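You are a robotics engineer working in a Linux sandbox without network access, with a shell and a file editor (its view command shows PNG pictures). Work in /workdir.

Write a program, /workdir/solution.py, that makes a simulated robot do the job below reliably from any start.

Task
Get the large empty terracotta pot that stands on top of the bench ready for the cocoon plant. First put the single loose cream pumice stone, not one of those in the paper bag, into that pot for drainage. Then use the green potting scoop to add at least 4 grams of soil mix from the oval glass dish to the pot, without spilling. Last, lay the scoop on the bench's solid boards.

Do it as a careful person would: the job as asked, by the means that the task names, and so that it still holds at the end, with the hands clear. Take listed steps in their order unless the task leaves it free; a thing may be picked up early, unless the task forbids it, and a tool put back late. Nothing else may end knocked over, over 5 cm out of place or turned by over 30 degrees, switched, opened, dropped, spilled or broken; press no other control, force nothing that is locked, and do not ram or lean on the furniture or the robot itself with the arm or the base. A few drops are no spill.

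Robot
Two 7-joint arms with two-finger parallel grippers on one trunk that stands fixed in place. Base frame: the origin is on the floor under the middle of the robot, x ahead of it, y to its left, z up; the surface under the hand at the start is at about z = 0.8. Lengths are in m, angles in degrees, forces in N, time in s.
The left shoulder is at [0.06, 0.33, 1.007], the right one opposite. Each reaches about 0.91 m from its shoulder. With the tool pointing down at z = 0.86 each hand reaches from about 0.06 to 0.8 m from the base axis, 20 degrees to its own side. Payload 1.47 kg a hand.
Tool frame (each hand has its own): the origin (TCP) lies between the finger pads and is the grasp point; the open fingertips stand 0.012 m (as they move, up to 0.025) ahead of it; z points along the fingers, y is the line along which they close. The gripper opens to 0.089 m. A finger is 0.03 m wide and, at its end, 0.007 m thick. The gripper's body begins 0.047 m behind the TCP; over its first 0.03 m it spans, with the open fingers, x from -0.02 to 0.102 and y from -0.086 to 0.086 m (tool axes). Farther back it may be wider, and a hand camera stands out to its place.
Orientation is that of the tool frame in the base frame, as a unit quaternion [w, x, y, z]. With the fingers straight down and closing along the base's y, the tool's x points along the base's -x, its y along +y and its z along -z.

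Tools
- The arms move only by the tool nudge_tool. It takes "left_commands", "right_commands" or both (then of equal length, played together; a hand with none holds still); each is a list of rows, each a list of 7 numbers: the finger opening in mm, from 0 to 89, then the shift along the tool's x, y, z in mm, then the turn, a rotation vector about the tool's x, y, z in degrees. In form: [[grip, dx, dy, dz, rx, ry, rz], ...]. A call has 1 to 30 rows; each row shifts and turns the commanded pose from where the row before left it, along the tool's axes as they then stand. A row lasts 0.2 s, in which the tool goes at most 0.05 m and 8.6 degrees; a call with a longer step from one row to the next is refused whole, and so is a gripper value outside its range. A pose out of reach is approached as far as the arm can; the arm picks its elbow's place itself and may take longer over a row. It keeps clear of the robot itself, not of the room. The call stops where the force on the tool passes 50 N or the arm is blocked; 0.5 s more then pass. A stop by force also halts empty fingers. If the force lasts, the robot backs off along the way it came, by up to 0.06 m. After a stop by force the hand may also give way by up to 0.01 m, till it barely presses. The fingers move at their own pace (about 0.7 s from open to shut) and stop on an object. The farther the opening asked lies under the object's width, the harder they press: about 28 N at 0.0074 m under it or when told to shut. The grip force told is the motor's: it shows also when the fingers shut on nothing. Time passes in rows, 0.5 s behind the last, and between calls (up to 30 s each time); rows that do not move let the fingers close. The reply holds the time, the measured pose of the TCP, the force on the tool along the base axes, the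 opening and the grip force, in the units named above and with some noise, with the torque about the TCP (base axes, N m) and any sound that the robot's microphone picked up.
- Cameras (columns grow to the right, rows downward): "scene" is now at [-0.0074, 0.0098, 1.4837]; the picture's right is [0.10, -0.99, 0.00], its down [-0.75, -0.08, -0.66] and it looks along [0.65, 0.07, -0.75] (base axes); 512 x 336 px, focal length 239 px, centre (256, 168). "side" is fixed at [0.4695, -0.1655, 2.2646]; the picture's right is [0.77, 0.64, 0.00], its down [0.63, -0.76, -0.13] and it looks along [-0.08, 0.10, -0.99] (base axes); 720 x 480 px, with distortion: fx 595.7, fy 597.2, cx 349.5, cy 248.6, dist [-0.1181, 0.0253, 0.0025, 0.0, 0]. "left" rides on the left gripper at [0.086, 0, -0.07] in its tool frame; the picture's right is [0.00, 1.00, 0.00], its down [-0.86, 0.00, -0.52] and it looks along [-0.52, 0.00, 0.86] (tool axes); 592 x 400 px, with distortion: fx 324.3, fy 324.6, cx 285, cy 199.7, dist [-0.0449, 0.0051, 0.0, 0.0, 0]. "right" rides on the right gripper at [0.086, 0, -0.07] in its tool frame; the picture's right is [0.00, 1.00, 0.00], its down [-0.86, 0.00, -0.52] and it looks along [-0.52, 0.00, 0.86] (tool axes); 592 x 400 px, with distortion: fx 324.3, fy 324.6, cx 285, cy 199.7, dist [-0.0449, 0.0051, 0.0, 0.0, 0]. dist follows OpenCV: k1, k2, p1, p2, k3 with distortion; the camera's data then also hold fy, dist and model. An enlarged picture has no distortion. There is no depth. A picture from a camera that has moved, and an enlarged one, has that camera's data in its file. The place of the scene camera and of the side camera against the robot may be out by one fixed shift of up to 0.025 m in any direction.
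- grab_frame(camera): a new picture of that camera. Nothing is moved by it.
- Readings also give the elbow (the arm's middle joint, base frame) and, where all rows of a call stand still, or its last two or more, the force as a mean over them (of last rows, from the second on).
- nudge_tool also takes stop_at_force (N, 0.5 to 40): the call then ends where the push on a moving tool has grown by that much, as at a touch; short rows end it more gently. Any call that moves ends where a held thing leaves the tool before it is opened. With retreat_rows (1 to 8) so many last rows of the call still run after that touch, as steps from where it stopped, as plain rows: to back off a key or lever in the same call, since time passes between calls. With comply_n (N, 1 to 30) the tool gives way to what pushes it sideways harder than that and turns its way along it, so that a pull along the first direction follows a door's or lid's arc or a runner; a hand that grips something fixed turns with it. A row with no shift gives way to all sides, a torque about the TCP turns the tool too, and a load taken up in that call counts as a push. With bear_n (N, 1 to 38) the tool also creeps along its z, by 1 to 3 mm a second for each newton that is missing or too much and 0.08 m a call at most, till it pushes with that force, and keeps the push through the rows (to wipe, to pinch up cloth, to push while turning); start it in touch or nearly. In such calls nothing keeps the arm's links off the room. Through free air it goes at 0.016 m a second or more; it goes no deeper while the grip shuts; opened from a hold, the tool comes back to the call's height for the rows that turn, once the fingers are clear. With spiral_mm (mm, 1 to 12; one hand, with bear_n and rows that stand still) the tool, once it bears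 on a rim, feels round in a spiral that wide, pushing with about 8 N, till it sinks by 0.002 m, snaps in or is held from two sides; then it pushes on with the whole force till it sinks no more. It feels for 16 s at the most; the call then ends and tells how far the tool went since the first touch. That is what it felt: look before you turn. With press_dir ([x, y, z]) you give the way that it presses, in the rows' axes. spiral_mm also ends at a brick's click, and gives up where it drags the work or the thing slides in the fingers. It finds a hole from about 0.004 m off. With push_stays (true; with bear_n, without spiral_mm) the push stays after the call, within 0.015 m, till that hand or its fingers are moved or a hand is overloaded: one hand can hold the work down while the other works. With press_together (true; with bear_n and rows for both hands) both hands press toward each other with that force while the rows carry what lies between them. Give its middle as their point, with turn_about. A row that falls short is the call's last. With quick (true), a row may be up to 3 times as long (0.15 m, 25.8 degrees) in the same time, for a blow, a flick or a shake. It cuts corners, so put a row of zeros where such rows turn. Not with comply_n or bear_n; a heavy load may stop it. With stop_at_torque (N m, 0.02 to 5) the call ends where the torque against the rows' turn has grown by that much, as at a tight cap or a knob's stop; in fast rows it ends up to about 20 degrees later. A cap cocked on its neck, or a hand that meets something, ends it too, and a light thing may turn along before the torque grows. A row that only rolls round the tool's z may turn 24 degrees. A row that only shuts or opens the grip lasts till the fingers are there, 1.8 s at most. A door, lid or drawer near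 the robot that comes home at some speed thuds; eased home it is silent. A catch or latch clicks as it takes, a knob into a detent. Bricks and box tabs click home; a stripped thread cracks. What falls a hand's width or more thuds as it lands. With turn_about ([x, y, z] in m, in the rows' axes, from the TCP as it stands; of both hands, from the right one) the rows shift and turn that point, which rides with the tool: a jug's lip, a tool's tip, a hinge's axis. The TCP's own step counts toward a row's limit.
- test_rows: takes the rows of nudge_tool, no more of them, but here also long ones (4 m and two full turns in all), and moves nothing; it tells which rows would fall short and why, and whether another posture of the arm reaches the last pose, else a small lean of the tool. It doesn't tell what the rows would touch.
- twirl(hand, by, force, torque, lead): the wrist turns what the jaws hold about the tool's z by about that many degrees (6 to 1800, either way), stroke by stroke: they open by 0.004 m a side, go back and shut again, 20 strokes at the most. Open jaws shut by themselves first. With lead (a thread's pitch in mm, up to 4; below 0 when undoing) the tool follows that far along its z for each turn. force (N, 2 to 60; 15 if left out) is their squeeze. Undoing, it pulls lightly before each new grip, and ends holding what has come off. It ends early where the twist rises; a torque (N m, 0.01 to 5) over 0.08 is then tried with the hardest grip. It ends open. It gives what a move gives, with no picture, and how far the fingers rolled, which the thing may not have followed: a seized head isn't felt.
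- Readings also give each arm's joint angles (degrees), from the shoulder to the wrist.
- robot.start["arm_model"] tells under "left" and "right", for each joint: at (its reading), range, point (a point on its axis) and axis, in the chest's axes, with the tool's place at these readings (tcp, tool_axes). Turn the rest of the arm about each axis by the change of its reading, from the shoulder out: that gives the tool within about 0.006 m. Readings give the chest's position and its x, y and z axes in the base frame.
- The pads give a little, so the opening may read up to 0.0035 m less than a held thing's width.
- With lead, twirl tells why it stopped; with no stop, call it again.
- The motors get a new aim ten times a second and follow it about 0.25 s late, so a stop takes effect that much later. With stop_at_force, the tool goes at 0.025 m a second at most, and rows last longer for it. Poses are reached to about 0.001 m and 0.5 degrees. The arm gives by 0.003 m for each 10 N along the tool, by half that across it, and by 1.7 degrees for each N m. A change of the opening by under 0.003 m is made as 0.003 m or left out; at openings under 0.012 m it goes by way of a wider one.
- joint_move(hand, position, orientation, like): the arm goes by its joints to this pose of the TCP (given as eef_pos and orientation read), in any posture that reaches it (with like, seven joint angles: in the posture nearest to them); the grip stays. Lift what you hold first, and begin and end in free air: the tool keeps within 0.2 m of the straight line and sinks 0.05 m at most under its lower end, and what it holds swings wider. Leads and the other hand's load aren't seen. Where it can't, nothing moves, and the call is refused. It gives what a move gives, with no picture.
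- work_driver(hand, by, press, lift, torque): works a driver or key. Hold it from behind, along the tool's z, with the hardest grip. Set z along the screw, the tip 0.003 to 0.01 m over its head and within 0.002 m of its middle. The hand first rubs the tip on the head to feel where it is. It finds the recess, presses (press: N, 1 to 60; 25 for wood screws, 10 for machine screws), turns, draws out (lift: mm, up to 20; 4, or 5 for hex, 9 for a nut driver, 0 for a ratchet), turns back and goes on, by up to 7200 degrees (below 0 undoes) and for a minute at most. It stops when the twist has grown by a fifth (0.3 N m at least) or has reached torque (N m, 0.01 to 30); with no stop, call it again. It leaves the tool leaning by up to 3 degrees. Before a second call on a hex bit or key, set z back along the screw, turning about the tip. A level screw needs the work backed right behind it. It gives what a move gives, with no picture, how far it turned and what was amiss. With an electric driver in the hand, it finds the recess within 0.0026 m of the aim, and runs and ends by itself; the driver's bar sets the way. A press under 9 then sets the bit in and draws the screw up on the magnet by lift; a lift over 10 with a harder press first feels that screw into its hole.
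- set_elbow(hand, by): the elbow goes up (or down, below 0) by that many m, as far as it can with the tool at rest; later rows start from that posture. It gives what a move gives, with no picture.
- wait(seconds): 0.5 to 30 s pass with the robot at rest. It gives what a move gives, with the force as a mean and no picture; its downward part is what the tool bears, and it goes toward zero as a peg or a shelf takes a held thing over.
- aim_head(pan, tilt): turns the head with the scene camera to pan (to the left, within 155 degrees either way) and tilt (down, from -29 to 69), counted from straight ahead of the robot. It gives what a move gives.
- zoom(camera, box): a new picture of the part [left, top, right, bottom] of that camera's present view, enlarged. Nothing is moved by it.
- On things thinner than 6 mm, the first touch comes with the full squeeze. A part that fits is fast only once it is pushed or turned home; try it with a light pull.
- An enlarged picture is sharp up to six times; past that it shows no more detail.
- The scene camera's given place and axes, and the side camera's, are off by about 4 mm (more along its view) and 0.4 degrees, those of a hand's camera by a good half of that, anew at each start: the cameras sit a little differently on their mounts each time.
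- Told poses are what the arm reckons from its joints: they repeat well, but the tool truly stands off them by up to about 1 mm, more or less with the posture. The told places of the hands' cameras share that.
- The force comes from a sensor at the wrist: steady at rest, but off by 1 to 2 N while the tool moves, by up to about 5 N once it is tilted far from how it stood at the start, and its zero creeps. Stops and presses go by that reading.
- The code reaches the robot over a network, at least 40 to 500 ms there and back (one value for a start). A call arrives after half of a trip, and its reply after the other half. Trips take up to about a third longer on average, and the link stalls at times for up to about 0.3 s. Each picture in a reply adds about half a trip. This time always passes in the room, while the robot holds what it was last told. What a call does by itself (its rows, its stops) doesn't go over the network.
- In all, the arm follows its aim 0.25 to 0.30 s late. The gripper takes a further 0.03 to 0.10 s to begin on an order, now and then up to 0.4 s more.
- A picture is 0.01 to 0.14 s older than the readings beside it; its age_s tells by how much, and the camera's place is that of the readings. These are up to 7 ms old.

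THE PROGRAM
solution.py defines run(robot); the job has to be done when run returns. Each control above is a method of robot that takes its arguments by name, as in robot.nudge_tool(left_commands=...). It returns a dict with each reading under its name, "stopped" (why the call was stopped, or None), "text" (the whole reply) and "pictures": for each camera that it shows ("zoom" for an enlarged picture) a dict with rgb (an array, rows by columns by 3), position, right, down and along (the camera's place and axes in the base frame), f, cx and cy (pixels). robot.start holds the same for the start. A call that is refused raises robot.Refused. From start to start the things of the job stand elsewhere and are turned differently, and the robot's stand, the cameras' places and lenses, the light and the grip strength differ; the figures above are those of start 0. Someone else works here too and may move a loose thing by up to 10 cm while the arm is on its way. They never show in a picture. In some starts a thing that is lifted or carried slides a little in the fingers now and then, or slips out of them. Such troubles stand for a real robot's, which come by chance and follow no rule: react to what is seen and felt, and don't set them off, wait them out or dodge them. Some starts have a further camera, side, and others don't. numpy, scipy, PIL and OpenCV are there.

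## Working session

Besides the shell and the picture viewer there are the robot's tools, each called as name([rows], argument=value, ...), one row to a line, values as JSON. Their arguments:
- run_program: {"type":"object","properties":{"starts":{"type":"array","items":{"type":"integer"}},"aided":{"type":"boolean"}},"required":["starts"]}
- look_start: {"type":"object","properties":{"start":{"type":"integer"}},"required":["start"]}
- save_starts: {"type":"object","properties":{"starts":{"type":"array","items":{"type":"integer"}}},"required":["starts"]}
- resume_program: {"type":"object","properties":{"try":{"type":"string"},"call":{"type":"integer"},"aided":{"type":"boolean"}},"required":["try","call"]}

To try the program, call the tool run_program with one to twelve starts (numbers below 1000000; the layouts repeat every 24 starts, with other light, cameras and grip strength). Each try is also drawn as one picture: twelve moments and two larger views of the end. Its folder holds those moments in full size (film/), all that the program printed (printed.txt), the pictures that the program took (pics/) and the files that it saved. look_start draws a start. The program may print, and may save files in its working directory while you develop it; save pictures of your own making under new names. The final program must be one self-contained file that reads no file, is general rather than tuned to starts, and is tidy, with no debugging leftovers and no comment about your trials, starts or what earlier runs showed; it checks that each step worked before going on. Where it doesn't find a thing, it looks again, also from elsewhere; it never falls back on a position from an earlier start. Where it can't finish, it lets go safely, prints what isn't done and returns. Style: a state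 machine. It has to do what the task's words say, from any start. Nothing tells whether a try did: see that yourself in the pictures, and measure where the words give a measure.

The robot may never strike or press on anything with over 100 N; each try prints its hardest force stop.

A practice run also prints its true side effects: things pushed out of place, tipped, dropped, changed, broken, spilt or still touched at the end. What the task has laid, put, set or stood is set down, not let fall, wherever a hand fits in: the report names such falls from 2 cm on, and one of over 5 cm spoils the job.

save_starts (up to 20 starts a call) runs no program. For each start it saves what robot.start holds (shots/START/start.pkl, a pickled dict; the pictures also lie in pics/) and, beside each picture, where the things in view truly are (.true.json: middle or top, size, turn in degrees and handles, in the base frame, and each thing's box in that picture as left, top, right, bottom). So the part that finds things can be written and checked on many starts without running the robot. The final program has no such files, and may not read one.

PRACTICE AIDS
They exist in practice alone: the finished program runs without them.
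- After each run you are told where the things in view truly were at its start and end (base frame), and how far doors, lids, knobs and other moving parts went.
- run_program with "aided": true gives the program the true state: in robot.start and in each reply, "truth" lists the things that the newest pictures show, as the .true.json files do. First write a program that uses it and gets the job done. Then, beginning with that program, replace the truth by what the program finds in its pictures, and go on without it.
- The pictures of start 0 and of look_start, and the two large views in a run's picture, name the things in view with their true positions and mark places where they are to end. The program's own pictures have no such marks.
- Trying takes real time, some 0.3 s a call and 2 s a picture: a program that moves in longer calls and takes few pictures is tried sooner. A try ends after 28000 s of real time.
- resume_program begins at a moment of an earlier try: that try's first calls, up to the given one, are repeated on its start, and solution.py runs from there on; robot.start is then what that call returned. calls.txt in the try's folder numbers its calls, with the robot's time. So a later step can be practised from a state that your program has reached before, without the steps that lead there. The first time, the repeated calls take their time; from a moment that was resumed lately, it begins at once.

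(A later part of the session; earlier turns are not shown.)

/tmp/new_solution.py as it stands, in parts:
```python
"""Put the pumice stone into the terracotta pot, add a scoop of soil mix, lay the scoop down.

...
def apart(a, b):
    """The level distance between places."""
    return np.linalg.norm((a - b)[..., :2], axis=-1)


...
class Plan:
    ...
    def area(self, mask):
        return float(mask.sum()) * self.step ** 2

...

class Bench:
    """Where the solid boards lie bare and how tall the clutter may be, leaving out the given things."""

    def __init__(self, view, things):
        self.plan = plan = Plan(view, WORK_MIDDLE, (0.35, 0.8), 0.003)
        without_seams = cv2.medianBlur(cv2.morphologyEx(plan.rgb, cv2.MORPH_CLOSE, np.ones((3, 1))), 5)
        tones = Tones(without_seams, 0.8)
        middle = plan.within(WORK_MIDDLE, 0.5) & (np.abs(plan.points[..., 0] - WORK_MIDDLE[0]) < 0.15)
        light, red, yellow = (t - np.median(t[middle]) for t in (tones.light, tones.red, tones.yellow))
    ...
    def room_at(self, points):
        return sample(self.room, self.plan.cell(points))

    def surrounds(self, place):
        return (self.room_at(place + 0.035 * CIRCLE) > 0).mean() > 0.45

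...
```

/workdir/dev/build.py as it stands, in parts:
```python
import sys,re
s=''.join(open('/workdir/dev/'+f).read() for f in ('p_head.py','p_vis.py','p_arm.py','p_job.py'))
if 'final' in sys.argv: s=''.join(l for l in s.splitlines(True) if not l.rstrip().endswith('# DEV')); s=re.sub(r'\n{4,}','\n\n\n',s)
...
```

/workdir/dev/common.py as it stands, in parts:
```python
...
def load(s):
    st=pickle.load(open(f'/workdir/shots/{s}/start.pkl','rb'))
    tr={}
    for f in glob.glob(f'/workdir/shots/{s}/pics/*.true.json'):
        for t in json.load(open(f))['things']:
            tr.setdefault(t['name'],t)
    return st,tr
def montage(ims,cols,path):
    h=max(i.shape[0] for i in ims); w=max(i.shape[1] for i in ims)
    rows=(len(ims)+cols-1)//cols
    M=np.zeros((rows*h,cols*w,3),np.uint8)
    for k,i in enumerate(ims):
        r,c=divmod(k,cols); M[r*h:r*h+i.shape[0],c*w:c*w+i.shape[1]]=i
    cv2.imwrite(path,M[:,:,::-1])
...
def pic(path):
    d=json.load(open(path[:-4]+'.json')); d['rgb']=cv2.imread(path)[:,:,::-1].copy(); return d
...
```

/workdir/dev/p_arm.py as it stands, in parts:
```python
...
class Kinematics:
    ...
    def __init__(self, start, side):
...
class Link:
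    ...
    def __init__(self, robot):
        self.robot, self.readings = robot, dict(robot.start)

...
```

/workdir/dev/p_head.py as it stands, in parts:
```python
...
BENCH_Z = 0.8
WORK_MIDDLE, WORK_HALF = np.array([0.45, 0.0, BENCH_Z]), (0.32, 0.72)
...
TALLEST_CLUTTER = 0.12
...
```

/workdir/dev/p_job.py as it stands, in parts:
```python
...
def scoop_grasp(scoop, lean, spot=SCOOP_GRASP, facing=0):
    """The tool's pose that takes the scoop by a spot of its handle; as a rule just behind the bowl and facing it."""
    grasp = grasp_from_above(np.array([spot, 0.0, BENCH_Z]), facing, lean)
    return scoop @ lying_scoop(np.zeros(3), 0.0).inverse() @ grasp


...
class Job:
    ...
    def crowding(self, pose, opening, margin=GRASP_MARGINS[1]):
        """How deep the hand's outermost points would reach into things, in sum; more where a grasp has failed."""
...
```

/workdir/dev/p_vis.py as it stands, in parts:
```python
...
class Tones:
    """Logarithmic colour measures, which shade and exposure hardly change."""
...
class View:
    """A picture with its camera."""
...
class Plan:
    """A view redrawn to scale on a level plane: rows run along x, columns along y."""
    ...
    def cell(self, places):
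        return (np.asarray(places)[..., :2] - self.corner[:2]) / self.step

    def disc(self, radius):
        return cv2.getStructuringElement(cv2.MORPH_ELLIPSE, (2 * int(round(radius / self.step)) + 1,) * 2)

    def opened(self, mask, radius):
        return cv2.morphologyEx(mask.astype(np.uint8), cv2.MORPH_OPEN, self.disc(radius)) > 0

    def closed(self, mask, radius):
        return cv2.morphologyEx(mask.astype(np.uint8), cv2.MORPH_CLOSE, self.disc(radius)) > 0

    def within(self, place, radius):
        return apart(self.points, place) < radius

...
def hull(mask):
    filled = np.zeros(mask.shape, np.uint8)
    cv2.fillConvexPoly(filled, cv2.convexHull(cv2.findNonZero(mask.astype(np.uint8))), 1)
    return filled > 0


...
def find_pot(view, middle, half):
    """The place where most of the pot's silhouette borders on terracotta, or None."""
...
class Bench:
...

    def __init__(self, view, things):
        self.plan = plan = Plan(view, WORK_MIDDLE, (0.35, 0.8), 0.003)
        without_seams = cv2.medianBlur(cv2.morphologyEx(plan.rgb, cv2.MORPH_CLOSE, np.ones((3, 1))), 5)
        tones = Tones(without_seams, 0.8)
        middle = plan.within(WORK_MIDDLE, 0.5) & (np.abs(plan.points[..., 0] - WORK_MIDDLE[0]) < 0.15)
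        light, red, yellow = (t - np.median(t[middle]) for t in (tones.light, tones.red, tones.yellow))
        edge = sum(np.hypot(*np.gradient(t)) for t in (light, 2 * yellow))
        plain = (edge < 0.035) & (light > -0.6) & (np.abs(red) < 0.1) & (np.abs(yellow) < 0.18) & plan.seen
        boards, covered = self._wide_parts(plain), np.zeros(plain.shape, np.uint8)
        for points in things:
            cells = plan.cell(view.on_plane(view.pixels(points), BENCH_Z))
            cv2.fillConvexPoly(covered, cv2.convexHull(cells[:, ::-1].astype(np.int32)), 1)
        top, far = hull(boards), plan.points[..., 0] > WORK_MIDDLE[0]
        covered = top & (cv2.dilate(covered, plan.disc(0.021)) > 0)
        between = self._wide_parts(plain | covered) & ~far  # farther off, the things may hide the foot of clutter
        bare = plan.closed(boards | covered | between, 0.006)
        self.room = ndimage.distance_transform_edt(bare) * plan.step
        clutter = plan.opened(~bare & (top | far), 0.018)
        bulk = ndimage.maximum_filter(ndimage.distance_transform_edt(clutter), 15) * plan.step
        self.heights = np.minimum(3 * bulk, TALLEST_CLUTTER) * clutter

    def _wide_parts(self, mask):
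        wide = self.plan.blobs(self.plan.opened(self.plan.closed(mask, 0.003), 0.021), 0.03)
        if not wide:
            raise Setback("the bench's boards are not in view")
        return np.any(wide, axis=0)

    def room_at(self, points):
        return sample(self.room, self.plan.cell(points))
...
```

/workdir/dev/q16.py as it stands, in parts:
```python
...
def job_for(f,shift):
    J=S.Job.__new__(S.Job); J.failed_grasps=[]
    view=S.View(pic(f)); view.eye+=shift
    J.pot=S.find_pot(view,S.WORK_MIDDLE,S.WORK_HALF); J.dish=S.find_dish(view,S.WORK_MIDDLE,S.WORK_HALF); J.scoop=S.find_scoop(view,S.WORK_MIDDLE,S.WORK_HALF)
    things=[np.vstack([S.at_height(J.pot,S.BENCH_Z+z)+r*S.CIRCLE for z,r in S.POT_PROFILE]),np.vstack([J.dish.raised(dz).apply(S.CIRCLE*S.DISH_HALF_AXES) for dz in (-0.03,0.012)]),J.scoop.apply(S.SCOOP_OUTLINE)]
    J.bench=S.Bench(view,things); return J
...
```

```bash
cd /workdir/dev; python - <<'E'
s=open('p_vis.py').read()
a=s.index('    def __init__(self, view, things):\n        self.plan = plan = Plan(view, WORK_MIDDLE, (0.35, 0.8), 0.003)')
b=s.index('    def _wide_parts(self, mask):')
new='''    def __init__(self, view, things):
        self.things, self.bare = things, False
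        self.add(view)

    def add(self, view):
        """Take in a view; what any of the views shows to be bare, is bare."""
        self.plan = plan = Plan(view, WORK_MIDDLE, (0.35, 0.8), 0.003)
        without_seams = cv2.medianBlur(cv2.morphologyEx(plan.rgb, cv2.MORPH_CLOSE, np.ones((3, 1))), 5)
        tones = Tones(without_seams, 0.8)
        middle = plan.seen & plan.within(WORK_MIDDLE, 0.5) & (np.abs(plan.points[..., 0] - WORK_MIDDLE[0]) < 0.15)
        light, red, yellow = (t - np.median(t[middle]) for t in (tones.light, tones.red, tones.yellow))
        edge = sum(np.hypot(*np.gradient(t)) for t in (light, 2 * yellow))
        plain = (edge < 0.035) & (light > -0.6) & (np.abs(red) < 0.1) & (np.abs(yellow) < 0.18) & plan.seen
        boards, covered = self._wide_parts(plain), np.zeros(plain.shape, np.uint8)
        for points in self.things:
            rays = points - view.eye
            cells = plan.cell(view.eye + rays * (BENCH_Z - view.eye[2]) / rays[:, 2:])
            cv2.fillConvexPoly(covered, cv2.convexHull(cells[:, ::-1].astype(np.int32)), 1)
        top, far = hull(boards | self.bare), plan.points[..., 0] > WORK_MIDDLE[0]
        covered = top & plan.seen & (cv2.dilate(covered, plan.disc(0.021)) > 0)
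        between = self._wide_parts(plain | covered) & ~far  # farther off, the things may hide the foot of clutter
        self.bare = plan.closed(self.bare | boards | covered | between, 0.006)
        self.room = ndimage.distance_transform_edt(self.bare) * plan.step
        clutter = plan.opened(~self.bare & (top | far), 0.018)
        bulk = ndimage.maximum_filter(ndimage.distance_transform_edt(clutter), 15) * plan.step
        self.heights = np.minimum(3 * bulk, TALLEST_CLUTTER) * clutter

'''
open('p_vis.py','w').write(s[:a]+new+s[b:])
E
cat p_head.py p_vis.py p_arm.py p_job.py > /tmp/new_solution.py
cat > q17.py <<'E'
import os; os.environ['SOL']='/tmp/new_solution.py'
from q16 import *
from multiprocessing import Pool
def draw(J,bx,by):
    B=J.bench; im=np.clip(B.plan.rgb*np.where(B.room>0,1,.6)[...,None]+B.heights[...,None]*[0,900,0],0,255).astype(np.uint8)
    for (dx,dy,r) in ((.115,-.385,.06),(.115,-.545,.042)):
        c=B.plan.cell(np.array([bx+dx,by+dy])); cv2.circle(im,(int(c[1]),int(c[0])),int(r/.003),(255,0,0),1)
    return im[::-1,::-1][:, 230:].copy()
def one(d):
    s=int(d.split('start')[-1]); bx,by=load(s%24)[1]['potting bench']['top'][:2]
    P=sorted(glob.glob(d+'/pics/*.png'))[4:]
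    scenes=[f for f in P if 'scene' in f]; 
    k=next(i for i,f in enumerate(P) if 'right' in f and i>6); sf=[f for f in P[:k] if 'scene' in f][-1]
    # head shift as the program finds it
    v=S.View(pic(scenes[0])); rough=S.find_pot(v,S.WORK_MIDDLE,S.WORK_HALF); ex=S.find_pot(S.View(pic(P[1])),rough,0.045)
    J=job_for(sf,ex-rough); a=draw(J,bx,by)
    def stats():
        out=[]
        for (dx,dy,r) in ((.115,-.385,.05),(.115,-.545,.035)):
            out.append(1-(J.bench.heights[J.bench.plan.within(np.array([bx+dx,by+dy,0]),r)]>0.05).mean())
        return np.round(out,2), round(J.crowding(S.scoop_grasp(J.scoop,6),0.034,0.02),3), round(J.crowding(S.scoop_grasp(J.scoop,6),0.034,0.0),3)
    s0=stats(); views=[P[k]]+([P[k+1]] if s==449 else [])
    try:
        for f in views: J.bench.add(S.View(pic(f)))
    except S.Setback as e: print(e)
    return d[-12:],s0,stats(),a,draw(J,bx,by)
if __name__=='__main__':
    ds=[d for a in sys.argv[1:] for d in sorted(glob.glob('/workdir/runs/'+a))]
    with Pool(os.cpu_count()) as p: R=p.map(one,ds)
    for r in R: print(r[:3])
    montage([i for r in R[:12] for i in r[3:]],6,'/tmp/m.png')
E
python q17.py '052_*' '051_*' '050_*' '046_*' 053_start449
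```

```text
('052_start444', (array([0.01, 0.  ]), 0.037, 0.0), (array([0.01, 0.  ]), 0.037, 0.0))
('052_start445', (array([0., 0.]), 0.0, 0.0), (array([0., 0.]), 0.0, 0.0))
('052_start446', (array([0., 0.]), 0.0, 0.0), (array([0., 0.]), 0.0, 0.0))
('052_start447', (array([0., 0.]), 0.0, 0.0), (array([0., 0.]), 0.0, 0.0))
('052_start448', (array([0., 0.]), 0.0, 0.0), (array([0., 0.]), 0.0, 0.0))
('052_start449', (array([0., 0.]), 0.414, 0.19), (array([0., 0.]), 0.069, 0.0))
('052_start450', (array([0.01, 0.  ]), 0.0, 0.0), (array([0.01, 0.  ]), 0.0, 0.0))
('052_start451', (array([0., 0.]), 0.0, 0.0), (array([0., 0.]), 0.0, 0.0))
('052_start452', (array([0., 0.]), 0.0, 0.0), (array([0., 0.]), 0.0, 0.0))
('052_start453', (array([0.02, 0.  ]), 0.0, 0.0), (array([0.02, 0.  ]), 0.0, 0.0))
('052_start454', (array([0., 0.]), 0.0, 0.0), (array([0., 0.]), 0.0, 0.0))
('052_start455', (array([0., 0.]), 0.0, 0.0), (array([0., 0.]), 0.0, 0.0))
('051_start432', (array([0.07, 0.  ]), 0.0, 0.0), (array([0.07, 0.  ]), 0.0, 0.0))
('051_start433', (array([0.17, 0.  ]), 0.0, 0.0), (array([0.17, 0.  ]), 0.0, 0.0))
('051_start434', (array([0., 0.]), 0.0, 0.0), (array([0., 0.]), 0.0, 0.0))
('051_start435', (array([0., 0.]), 0.0, 0.0), (array([0., 0.]), 0.0, 0.0))
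('051_start436', (array([0., 0.]), 0.0, 0.0), (array([0., 0.]), 0.0, 0.0))
('051_start437', (array([0., 0.]), 0.0, 0.0), (array([0., 0.]), 0.0, 0.0))
('051_start438', (array([0.07, 0.  ]), 0.0, 0.0), (array([0.07, 0.  ]), 0.0, 0.0))
('051_start439', (array([0., 0.]), 0.0, 0.0), (array([0., 0.]), 0.0, 0.0))
('051_start440', (array([0., 0.]), 0.0, 0.0), (array([0., 0.]), 0.0, 0.0))
('051_start441', (array([0., 0.]), 0.0, 0.0), (array([0., 0.]), 0.0, 0.0))
('051_start442', (array([0.01, 0.  ]), 0.0, 0.0), (array([0.01, 0.  ]), 0.0, 0.0))
('051_start443', (array([0., 0.]), 0.0, 0.0), (array([0., 0.]), 0.0, 0.0))
('050_start420', (array([0., 0.]), 0.0, 0.0), (array([0., 0.]), 0.0, 0.0))
('050_start421', (array([0., 0.]), 0.0, 0.0), (array([0., 0.]), 0.0, 0.0))
('050_start422', (array([0., 0.]), 0.0, 0.0), (array([0., 0.]), 0.0, 0.0))
('050_start423', (array([0., 0.]), 0.0, 0.0), (array([0., 0.]), 0.0, 0.0))
('050_start424', (array([0., 0.]), 0.0, 0.0), (array([0., 0.]), 0.0, 0.0))
('050_start425', (array([0.92, 0.  ]), 0.008, 0.0), (array([0.92, 0.  ]), 0.0, 0.0))
('050_start426', (array([0., 0.]), 0.009, 0.0), (array([0., 0.]), 0.009, 0.0))
('050_start427', (array([0., 0.]), 0.0, 0.0), (array([0., 0.]), 0.0, 0.0))
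('050_start428', (array([0., 0.]), 0.0, 0.0), (array([0., 0.]), 0.0, 0.0))
('050_start429', (array([0.02, 0.  ]), 0.0, 0.0), (array([0.02, 0.  ]), 0.0, 0.0))
('050_start430', (array([0., 0.]), 0.0, 0.0), (array([0., 0.]), 0.0, 0.0))
('050_start431', (array([0., 0.]), 0.0, 0.0), (array([0., 0.]), 0.0, 0.0))
('046_start408', (array([0.04, 0.  ]), 0.0, 0.0), (array([0.04, 0.  ]), 0.0, 0.0))
('046_start409', (array([0.17, 0.  ]), 0.0, 0.0), (array([0.17, 0.  ]), 0.0, 0.0))
('046_start410', (array([0.02, 0.  ]), 0.0, 0.0), (array([0.02, 0.  ]), 0.0, 0.0))
('046_start411', (array([0.01, 0.  ]), 0.0, 0.0), (array([0.01, 0.  ]), 0.0, 0.0))
('046_start412', (array([0., 0.]), 0.0, 0.0), (array([0., 0.]), 0.0, 0.0))
('046_start413', (array([0., 0.]), 0.0, 0.0), (array([0., 0.]), 0.0, 0.0))
('046_start414', (array([0.06, 0.08]), 0.0, 0.0), (array([0.06, 0.08]), 0.0, 0.0))
('046_start415', (array([0., 0.]), 0.0, 0.0), (array([0., 0.]), 0.0, 0.0))
('046_start416', (array([0., 0.]), 0.0, 0.0), (array([0., 0.]), 0.0, 0.0))
('046_start417', (array([0., 0.]), 0.0, 0.0), (array([0., 0.]), 0.0, 0.0))
('046_start418', (array([0., 0.]), 0.0, 0.0), (array([0., 0.]), 0.0, 0.0))
('046_start419', (array([0., 0.]), 0.0, 0.0), (array([0., 0.]), 0.0, 0.0))
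('053_start449', (array([0., 0.]), 0.419, 0.194), (array([0., 0.]), 0.084, 0.0))
```

View /tmp/m.png

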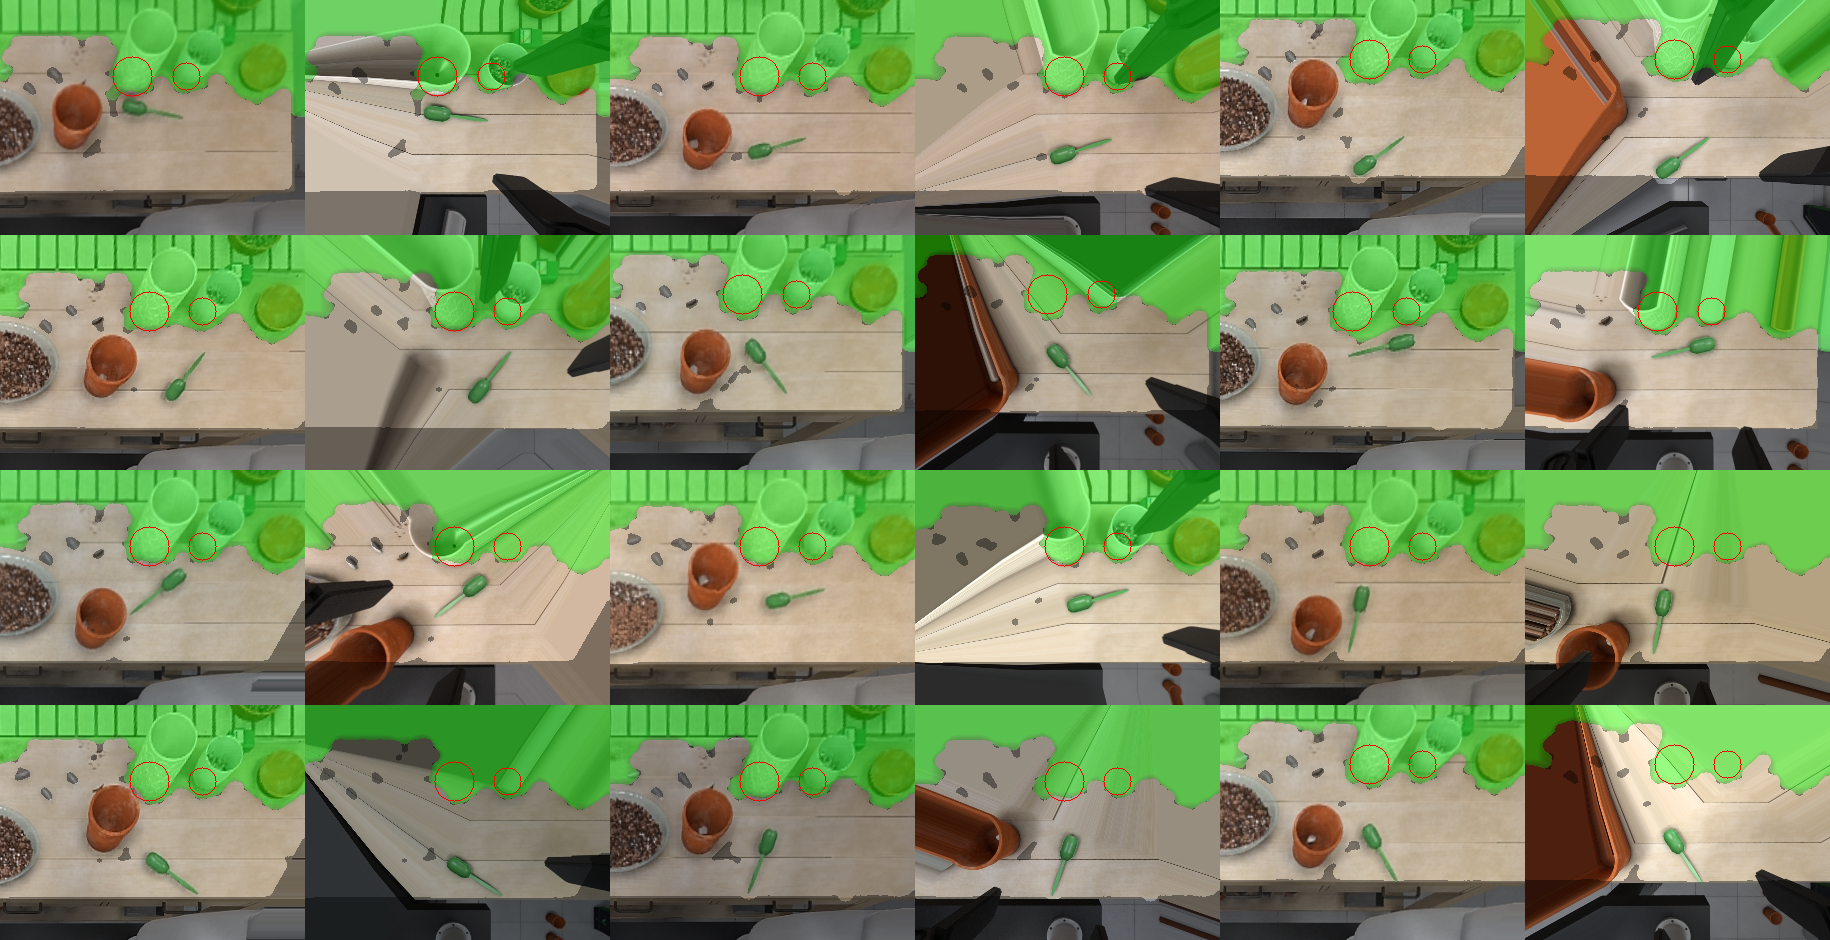

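```bash
cd /workdir/dev; cat > q18.py <<'E'
import os; os.environ['SOL']='/tmp/new_solution.py'
from q17 import *
def two(d):
    s=int(d.split('start')[-1]); bx,by=load(s%24)[1]['potting bench']['top'][:2]
    P=sorted(glob.glob(d+'/pics/*.png'))[4:]
    scenes=[f for f in P if 'scene' in f]
    out=[]
    try:
        v=S.View(pic(scenes[0])); rough=S.find_pot(v,S.WORK_MIDDLE,S.WORK_HALF); ex=S.find_pot(S.View(pic(P[1])),rough,0.045)
        J=job_for(scenes[2],ex-rough)
    except Exception as e: return None
    st=[1-(J.bench.heights[J.bench.plan.within(np.array([bx+dx,by+dy,0]),r)]>0.05).mean() for (dx,dy,r) in ((.115,-.385,.05),(.115,-.545,.035))]
    return d[-12:],np.round(st,2),draw(J,bx,by),scenes[2],ex-rough,(bx,by)
if __name__=='__main__':
    ds={d.split('start')[-1]:d for d in sorted(glob.glob('/workdir/runs/0[2-5]*')) if int(d.split('/')[-1][:3])>=25}
    with Pool(os.cpu_count()) as p: R=[r for r in p.map(two,list(ds.values())) if r]
    R.sort(key=lambda r:-r[1].max()); print(len(R))
    pickle.dump([(r[0],*r[3:]) for r in R],open('bench_cases3.pkl','wb'))
    for r in R[:18]: print(r[:2])
    montage([r[2] for r in R[:12]],4,'/tmp/m.png')
E
python q18.py
```

```text
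166
('036_start371', array([1., 0.]))
('/045_start98', array([1., 0.]))
('050_start425', array([0.92, 0.  ]))
('045_start385', array([0.19, 0.  ]))
('048_start361', array([0.18, 0.  ]))
('028_start313', array([0.17, 0.  ]))
('046_start409', array([0.17, 0.  ]))
('051_start433', array([0.17, 0.  ]))
('028_start121', array([0.14, 0.  ]))
('033_start337', array([0.13, 0.  ]))
('027_start126', array([0.11, 0.  ]))
('036_start360', array([0.1, 0. ]))
('036_start366', array([0.1, 0. ]))
('048_start336', array([0.09, 0.  ]))
('048_start389', array([0.09, 0.  ]))
('048_start390', array([0.09, 0.  ]))
('041_start192', array([0.08, 0.  ]))
('028_start318', array([0.08, 0.  ]))
```

View /tmp/m.png

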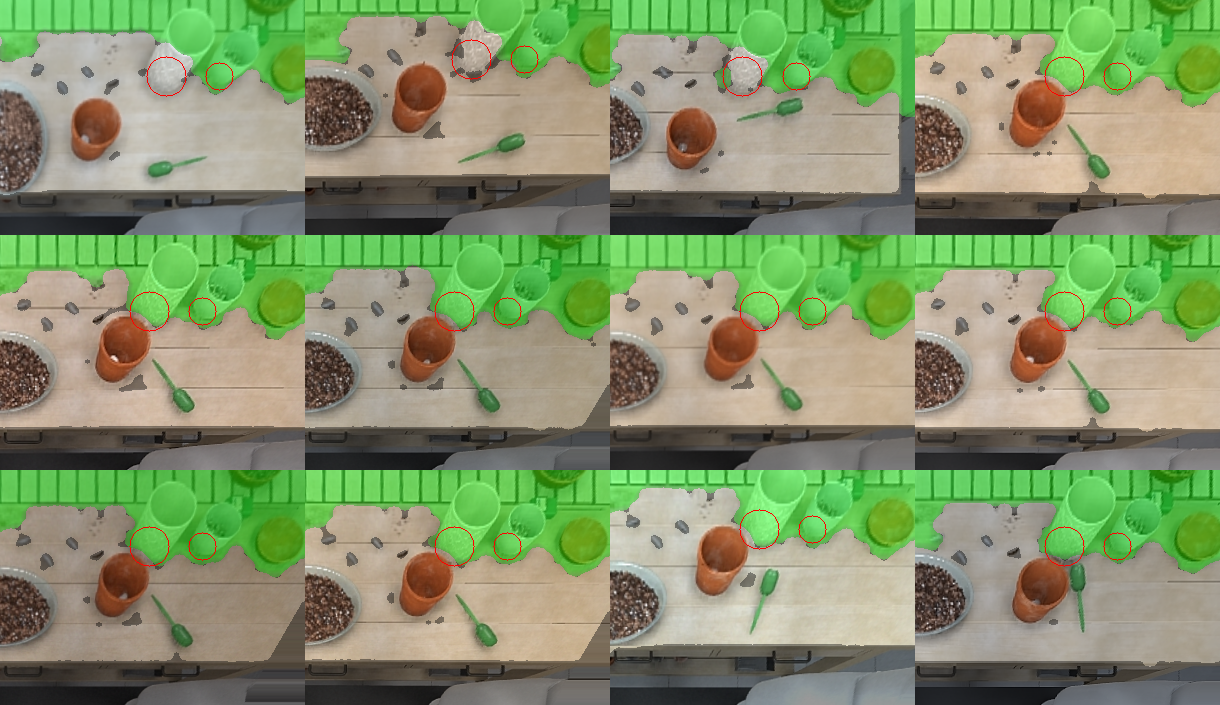

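```bash
cd /workdir/dev; cat > q19.py <<'E'
import os; os.environ['SOL']='/tmp/new_solution.py'
from q17 import *
def three(c):
    name,f,shift,(bx,by)=c
    J=job_for(f,shift); plan=J.bench.plan
    ws=cv2.medianBlur(cv2.morphologyEx(plan.rgb,cv2.MORPH_CLOSE,np.ones((3,1))),5); t=S.Tones(ws,0.8)
    middle=plan.seen&plan.within(S.WORK_MIDDLE,0.5)&(np.abs(plan.points[...,0]-0.45)<0.15)
    light,red,yellow=(x-np.median(x[middle]) for x in (t.light,t.red,t.yellow))
    edge=sum(np.hypot(*np.gradient(x)) for x in (light,2*yellow))
    cream=plan.within(np.array([bx+.125,by-.39,0]),0.035)
    X,Y=plan.points[...,0],plan.points[...,1]
    wood=(J.bench.room>0.02)&(X>bx-0.2)&(X<bx+0.04)&(np.abs(Y)<0.62)&(S.apart(plan.points,J.pot)>0.15)&(S.apart(plan.points,J.dish.p)>0.23)&(S.apart(plan.points,J.scoop.p)>0.13)
    q=lambda a,m,p:np.percentile(a[m],p)
    return name,[q(yellow,cream,50),q(yellow,wood,1),q(yellow,wood,99),q(red,cream,50),q(red,wood,1),q(red,wood,99),q(edge,cream,50),q(edge,wood,50),q(edge,wood,95),np.median(edge[middle]),q(light,cream,50)]
if __name__=='__main__':
    C=pickle.load(open('bench_cases3.pkl','rb'))
    with Pool(os.cpu_count()) as p: R=p.map(three,C)
    np.set_printoptions(precision=3,suppress=True,linewidth=200)
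    print('yc yw1 yw99 rc rw1 rw99 ec ew50 ew95 emid lc')
    for r in R[:6]: print(r[0],np.array(r[1]))
    A=np.array([r[1] for r in R]); print(np.percentile(A,[0,5,50,95,100],axis=0))
E
python q19.py
```

```text
yc yw1 yw99 rc rw1 rw99 ec ew50 ew95 emid lc
036_start371 [-0.044 -0.059  0.05  -0.023 -0.024  0.016  0.011  0.01   0.028  0.02   0.088]
/045_start98 [-0.053 -0.058  0.064 -0.021 -0.022  0.021  0.016  0.011  0.03   0.021  0.079]
050_start425 [-0.049 -0.064  0.079 -0.026 -0.026  0.027  0.013  0.011  0.031  0.026  0.13 ]
045_start385 [-0.026 -0.062  0.067 -0.009 -0.023  0.02   0.015  0.011  0.03   0.024  0.047]
048_start361 [-0.022 -0.063  0.062 -0.014 -0.025  0.023  0.018  0.012  0.031  0.025  0.047]
028_start313 [-0.042 -0.071  0.084 -0.012 -0.028  0.027  0.021  0.011  0.032  0.025  0.043]
[[-0.102 -0.084  0.043 -0.051 -0.06   0.014  0.01   0.01   0.027  0.019  0.039]
 [-0.084 -0.077  0.054 -0.039 -0.03   0.018  0.011  0.01   0.029  0.02   0.062]
 [-0.057 -0.064  0.071 -0.028 -0.025  0.024  0.015  0.011  0.031  0.024  0.123]
 [-0.029 -0.056  0.092 -0.016 -0.022  0.03   0.018  0.012  0.033  0.028  0.171]
 [-0.022 -0.053  0.096 -0.009 -0.021  0.035  0.021  0.012  0.034  0.029  0.196]]
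```

```bash
cd /workdir/dev; cat > q20.py <<'E'
import os; os.environ['SOL']='/tmp/new_solution.py'
from q17 import *
src=open('/tmp/new_solution.py').read(); a=src.index('class Bench:'); b=src.index('# ---',a); base=src[a:b]
V={'base':base,
 'e30':base.replace('edge < 0.035','edge < 0.03'),
 'pale':base.replace('(light > -0.6)','(light > -0.6) & ((light - 2 * yellow < 0.15) | (plan.points[..., 0] < 0.45))'),
 'pale2':base.replace('(light > -0.6)','(light > -0.6) & ((light - 4 * red < 0.14) | (plan.points[..., 0] < 0.45))'),
 'pale3':base.replace('(light > -0.6)','(light > -0.6) & (light - yellow - 2 * red < 0.17)'),
}
def four(c):
    name,f,shift,(bx,by)=c; s=int(name.split('start')[-1]); tr=load(s%24)[1]
    J=job_for(f,shift); view=S.View(pic(f)); view.eye+=shift; out=[]
    for k,code in V.items():
        ns=dict(vars(S)); exec(code,ns)
        try: B=J.bench=ns['Bench'](view,J.bench.things)
        except S.Setback: out.append([9,9,9,9]); continue
        stone=np.array(tr['pumice stone']['centre']) if 'pumice stone' in tr else None
        out.append([1-(B.heights[B.plan.within(np.array([bx+.115,by-.385,0]),.05)]>0.05).mean()>0.4,J.crowding(S.scoop_grasp(J.scoop,6),0.034,0.0)>0,stone is not None and not B.surrounds(stone),B.plan.area(B.bare)])
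    return out
if __name__=='__main__':
    C=pickle.load(open('bench_cases3.pkl','rb'))
    with Pool(os.cpu_count()) as p: R=np.array(p.map(four,C),float)
    for i,k in enumerate(V): print(k,'missed cream',R[:,i,0].sum(),'grasp crowded',R[:,i,1].sum(),'stone not surrounded',R[:,i,2].sum(),'area',np.percentile(R[:,i,3],[0,5,50]).round(3))
E
python q20.py
```

```text
base missed cream 3.0 grasp crowded 3.0 stone not surrounded 0.0 area [0.498 0.528 0.557]
e30 missed cream 0.0 grasp crowded 9.0 stone not surrounded 1.0 area [0.48  0.5   0.532]
pale missed cream 0.0 grasp crowded 3.0 stone not surrounded 25.0 area [0.409 0.429 0.502]
pale2 missed cream 0.0 grasp crowded 3.0 stone not surrounded 19.0 area [0.405 0.434 0.523]
pale3 missed cream 0.0 grasp crowded 6.0 stone not surrounded 54.0 area [0.166 0.288 0.478]
```

```bash
cd /workdir/dev; python - <<'E'
s=open('q20.py').read()
a=s.index(" 'e30'"); b=s.index('}\ndef four')
s=s[:a]+""" 'e33':base.replace('edge < 0.035','edge < 0.033'),
 'e32':base.replace('edge < 0.035','edge < 0.032'),
 'red2':base.replace('(light, 2 * yellow))','(light, 2 * yellow, 2 * red))').replace('edge < 0.035','edge < 0.04'),
 'y3':base.replace('(light, 2 * yellow))','(light, 3 * yellow))').replace('edge < 0.035','edge < 0.038'),
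 'noclose':base.replace('self.plan.closed(mask, 0.003)','mask'),
 'open24':base.replace('0.003), 0.021), 0.03)','0.003), 0.024), 0.03)'),
 'open27':base.replace('0.003), 0.021), 0.03)','0.003), 0.027), 0.03)'),
"""+s[b:]
open('q20.py','w').write(s)
E
python q20.py
```

```text
base missed cream 3.0 grasp crowded 3.0 stone not surrounded 0.0 area [0.498 0.528 0.557]
e33 missed cream 2.0 grasp crowded 3.0 stone not surrounded 1.0 area [0.489 0.515 0.548]
e32 missed cream 0.0 grasp crowded 4.0 stone not surrounded 1.0 area [0.485 0.51  0.542]
red2 missed cream 1.0 grasp crowded 3.0 stone not surrounded 1.0 area [0.495 0.519 0.551]
y3 missed cream 1.0 grasp crowded 7.0 stone not surrounded 1.0 area [0.479 0.501 0.535]
noclose missed cream 0.0 grasp crowded 14.0 stone not surrounded 1.0 area [0.45  0.493 0.53 ]
open24 missed cream 2.0 grasp crowded 4.0 stone not surrounded 0.0 area [0.49  0.521 0.551]
open27 missed cream 2.0 grasp crowded 4.0 stone not surrounded 0.0 area [0.488 0.515 0.546]
```

```bash
cd /workdir/dev; cat > q21.py <<'E'
import os; os.environ['SOL']='/tmp/new_solution.py'
from q17 import *
src=open('/tmp/new_solution.py').read(); a=src.index('class Bench:'); b=src.index('# ---',a); base=src[a:b]
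V={'base':base,'e32':base.replace('edge < 0.035','edge < 0.032')}
def four(c):
    name,f,shift,(bx,by)=c; s=int(name.split('start')[-1]); tr=load(s%24)[1]
    f=sorted(glob.glob(os.path.dirname(f)+'/*scene.png'))[2]
    J=job_for(f,shift); view=S.View(pic(f)); view.eye+=shift; out=[]
    stone=np.array(tr['pumice stone']['centre']) if 'pumice stone' in tr else None
    for k,code in V.items():
        ns=dict(vars(S)); exec(code,ns)
        B=J.bench=ns['Bench'](view,J.bench.things)
        out.append(1 if stone is None else (B.room_at(stone+0.035*S.CIRCLE)>0).mean())
    im=np.clip(B.plan.rgb*np.where(B.room>0,1,.6)[...,None]+B.heights[...,None]*[0,900,0],0,255).astype(np.uint8)[::-1,::-1][:,:300].copy()
    return name,s%24,np.round(out,2),im
if __name__=='__main__':
    C=pickle.load(open('bench_cases3.pkl','rb'))
    with Pool(os.cpu_count()) as p: R=p.map(four,C)
    R.sort(key=lambda r:r[2].min())
    for r in R[:24]: print(r[:3])
    montage([r[3] for r in R[:12]],4,'/tmp/m.png')
E
python q21.py
```

```text
('050_start425', 17, array([0.5 , 0.44]))
('026_start305', 17, array([0.5 , 0.44]))
('053_start449', 17, array([0.5 , 0.47]))
('048_start329', 17, array([0.53, 0.53]))
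('/035_start17', 17, array([0.58, 0.53]))
('038_start377', 17, array([0.53, 0.53]))
('034_start350', 14, array([0.56, 0.56]))
('034_start358', 22, array([0.58, 0.56]))
('025_start302', 14, array([0.61, 0.56]))
('034_start353', 17, array([0.56, 0.56]))
('038_start382', 22, array([0.58, 0.56]))
('043_start401', 17, array([0.56, 0.56]))
('043_start406', 22, array([0.61, 0.56]))
('051_start440', 8, array([0.67, 0.56]))
('027_start309', 21, array([0.58, 0.58]))
('028_start316', 4, array([0.81, 0.58]))
('028_start320', 8, array([0.64, 0.58]))
('036_start368', 8, array([0.61, 0.58]))
('038_start374', 14, array([0.64, 0.58]))
('047_start418', 10, array([0.69, 0.58]))
('028_start322', 10, array([0.81, 0.61]))
('029_start326', 14, array([0.61, 0.61]))
('050_start422', 14, array([0.61, 0.61]))
('050_start430', 22, array([0.64, 0.61]))
```

View /tmp/m.png

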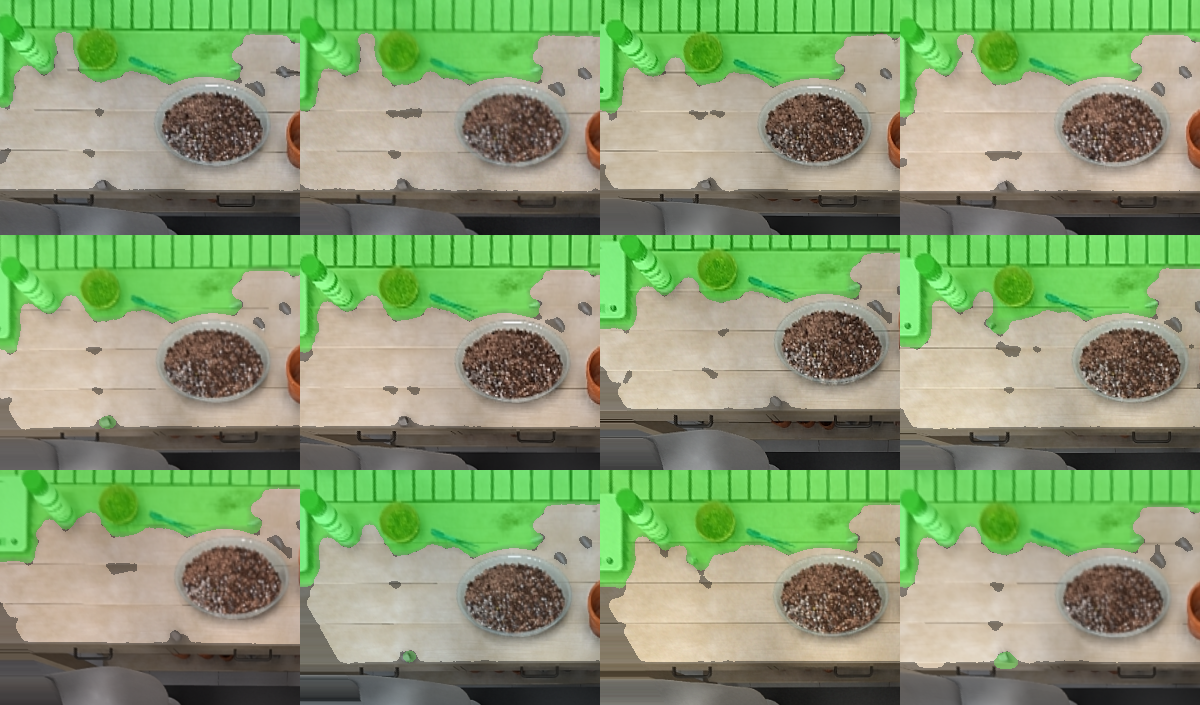

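```bash
cd /workdir/dev; sed -i "s|    C=pickle.load(open('bench_cases3.pkl','rb'))|    C=[c for c in pickle.load(open('bench_cases3.pkl','rb')) if glob.glob(os.path.dirname(c[1])+'/*zoom.png')]; print(len(C))|" q22.py; python q22.py
```

```text
159
0.45 4 [('034_start358', 22, [(0.107, 0.61), (0.012, 0.61), (0.012, 0.61)]), ('043_start406', 22, [(0.112, 0.64), (0.017, 0.58), (0.017, 0.58)]), ('046_start412', 4, [(0.256, 0.61), (0.003, 0.86), (0.004, 0.86), (0.256, 0.58)]), ('053_start449', 17, [(0.377, 0.64), (0.004, 0.5), (0.522, 0.0), (0.377, 0.64), (0.549, 0.0), (0.007, 0.5)])]
0.35 4 [('034_start358', 22, [(0.107, 0.61), (0.012, 0.61), (0.012, 0.61)]), ('043_start406', 22, [(0.112, 0.64), (0.017, 0.58), (0.017, 0.58)]), ('046_start412', 4, [(0.256, 0.61), (0.003, 0.86), (0.004, 0.86), (0.256, 0.58)]), ('053_start449', 17, [(0.377, 0.64), (0.004, 0.5), (0.522, 0.0), (0.377, 0.64), (0.549, 0.0), (0.007, 0.5)])]
0.3 4 [('034_start358', 22, [(0.107, 0.61), (0.012, 0.61), (0.012, 0.61)]), ('043_start406', 22, [(0.112, 0.64), (0.017, 0.58), (0.017, 0.58)]), ('046_start412', 4, [(0.256, 0.61), (0.003, 0.86), (0.004, 0.86), (0.256, 0.58)]), ('053_start449', 17, [(0.377, 0.64), (0.004, 0.5), (0.522, 0.0), (0.377, 0.64), (0.549, 0.0), (0.007, 0.5)])]
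0.25 4 [('034_start358', 22, [(0.107, 0.61), (0.012, 0.61), (0.012, 0.61)]), ('043_start406', 22, [(0.112, 0.64), (0.017, 0.58), (0.017, 0.58)]), ('046_start412', 4, [(0.256, 0.61), (0.003, 0.86), (0.004, 0.86), (0.256, 0.58)]), ('053_start449', 17, [(0.377, 0.64), (0.004, 0.5), (0.522, 0.0), (0.377, 0.64), (0.549, 0.0), (0.007, 0.5)])]
[0.14, 0.14, 0.14, 0.14, 0.19, 0.19, 0.19, 0.31, 0.31, 0.33, 0.33, 0.33, 0.33, 0.33, 0.33, 0.33, 0.33, 0.36, 0.36, 0.36, 0.36, 0.36, 0.36, 0.36, 0.36, 0.36, 0.36, 0.36, 0.36, 0.36, 0.36, 0.36, 0.36, 0.36, 0.36, 0.39, 0.39, 0.39, 0.39, 0.42, 0.42, 0.42, 0.42, 0.42, 0.44, 0.47, 0.47, 0.47, 0.47, 0.47, 0.47, 0.5, 0.53, 0.53, 0.53, 0.53, 0.53, 0.53, 0.56, 0.56, 0.56, 0.56, 0.56, 0.56, 0.56, 0.56, 0.56, 0.58, 0.58, 0.58, 0.58, 0.58, 0.58, 0.58, 0.58, 0.58, 0.58, 0.58, 0.58, 0.58, 0.58, 0.58, 0.58, 0.58, 0.58, 0.61, 0.61, 0.61, 0.61, 0.61, 0.61, 0.61, 0.61, 0.61, 0.61, 0.61, 0.61, 0.61, 0.61, 0.61, 0.61, 0.61, 0.61, 0.61, 0.61, 0.61, 0.61, 0.61, 0.61, 0.61, 0.61, 0.61, 0.61, 0.61, 0.61, 0.61, 0.61, 0.61, 0.64, 0.64, 0.64, 0.64, 0.64, 0.64, 0.64, 0.64, 0.64, 0.64, 0.64, 0.64, 0.64, 0.64, 0.64, 0.64, 0.64, 0.64, 0.64, 0.64, 0.64, 0.64, 0.64, 0.64, 0.64, 0.64, 0.64, 0.64, 0.64, 0.64, 0.64, 0.64, 0.64, 0.64, 0.64, 0.64, 0.64, 0.64, 0.64, 0.64, 0.64, 0.64, 0.64, 0.64, 0.64, 0.64, 0.64, 0.64, 0.64, 0.64, 0.64, 0.64, 0.64, 0.64, 0.64, 0.64, 0.64, 0.67, 0.67, 0.67, 0.67, 0.67, 0.67, 0.67, 0.67, 0.67, 0.67, 0.67, 0.67, 0.67, 0.67, 0.67, 0.67, 0.67, 0.67, 0.67, 0.67, 0.67, 0.67, 0.67, 0.67, 0.67, 0.67, 0.67, 0.69, 0.69, 0.69, 0.72, 0.72, 0.72, 1.0, 1.0, 1.0, 1.0, 1.0, 1.0, 1.0, 1.0, 1.0, 1.0, 1.0, 1.0, 1.0, 1.0, 1.0, 1.0, 1.0, 1.0, 1.0, 1.0, 1.0, 1.0, 1.0]
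```

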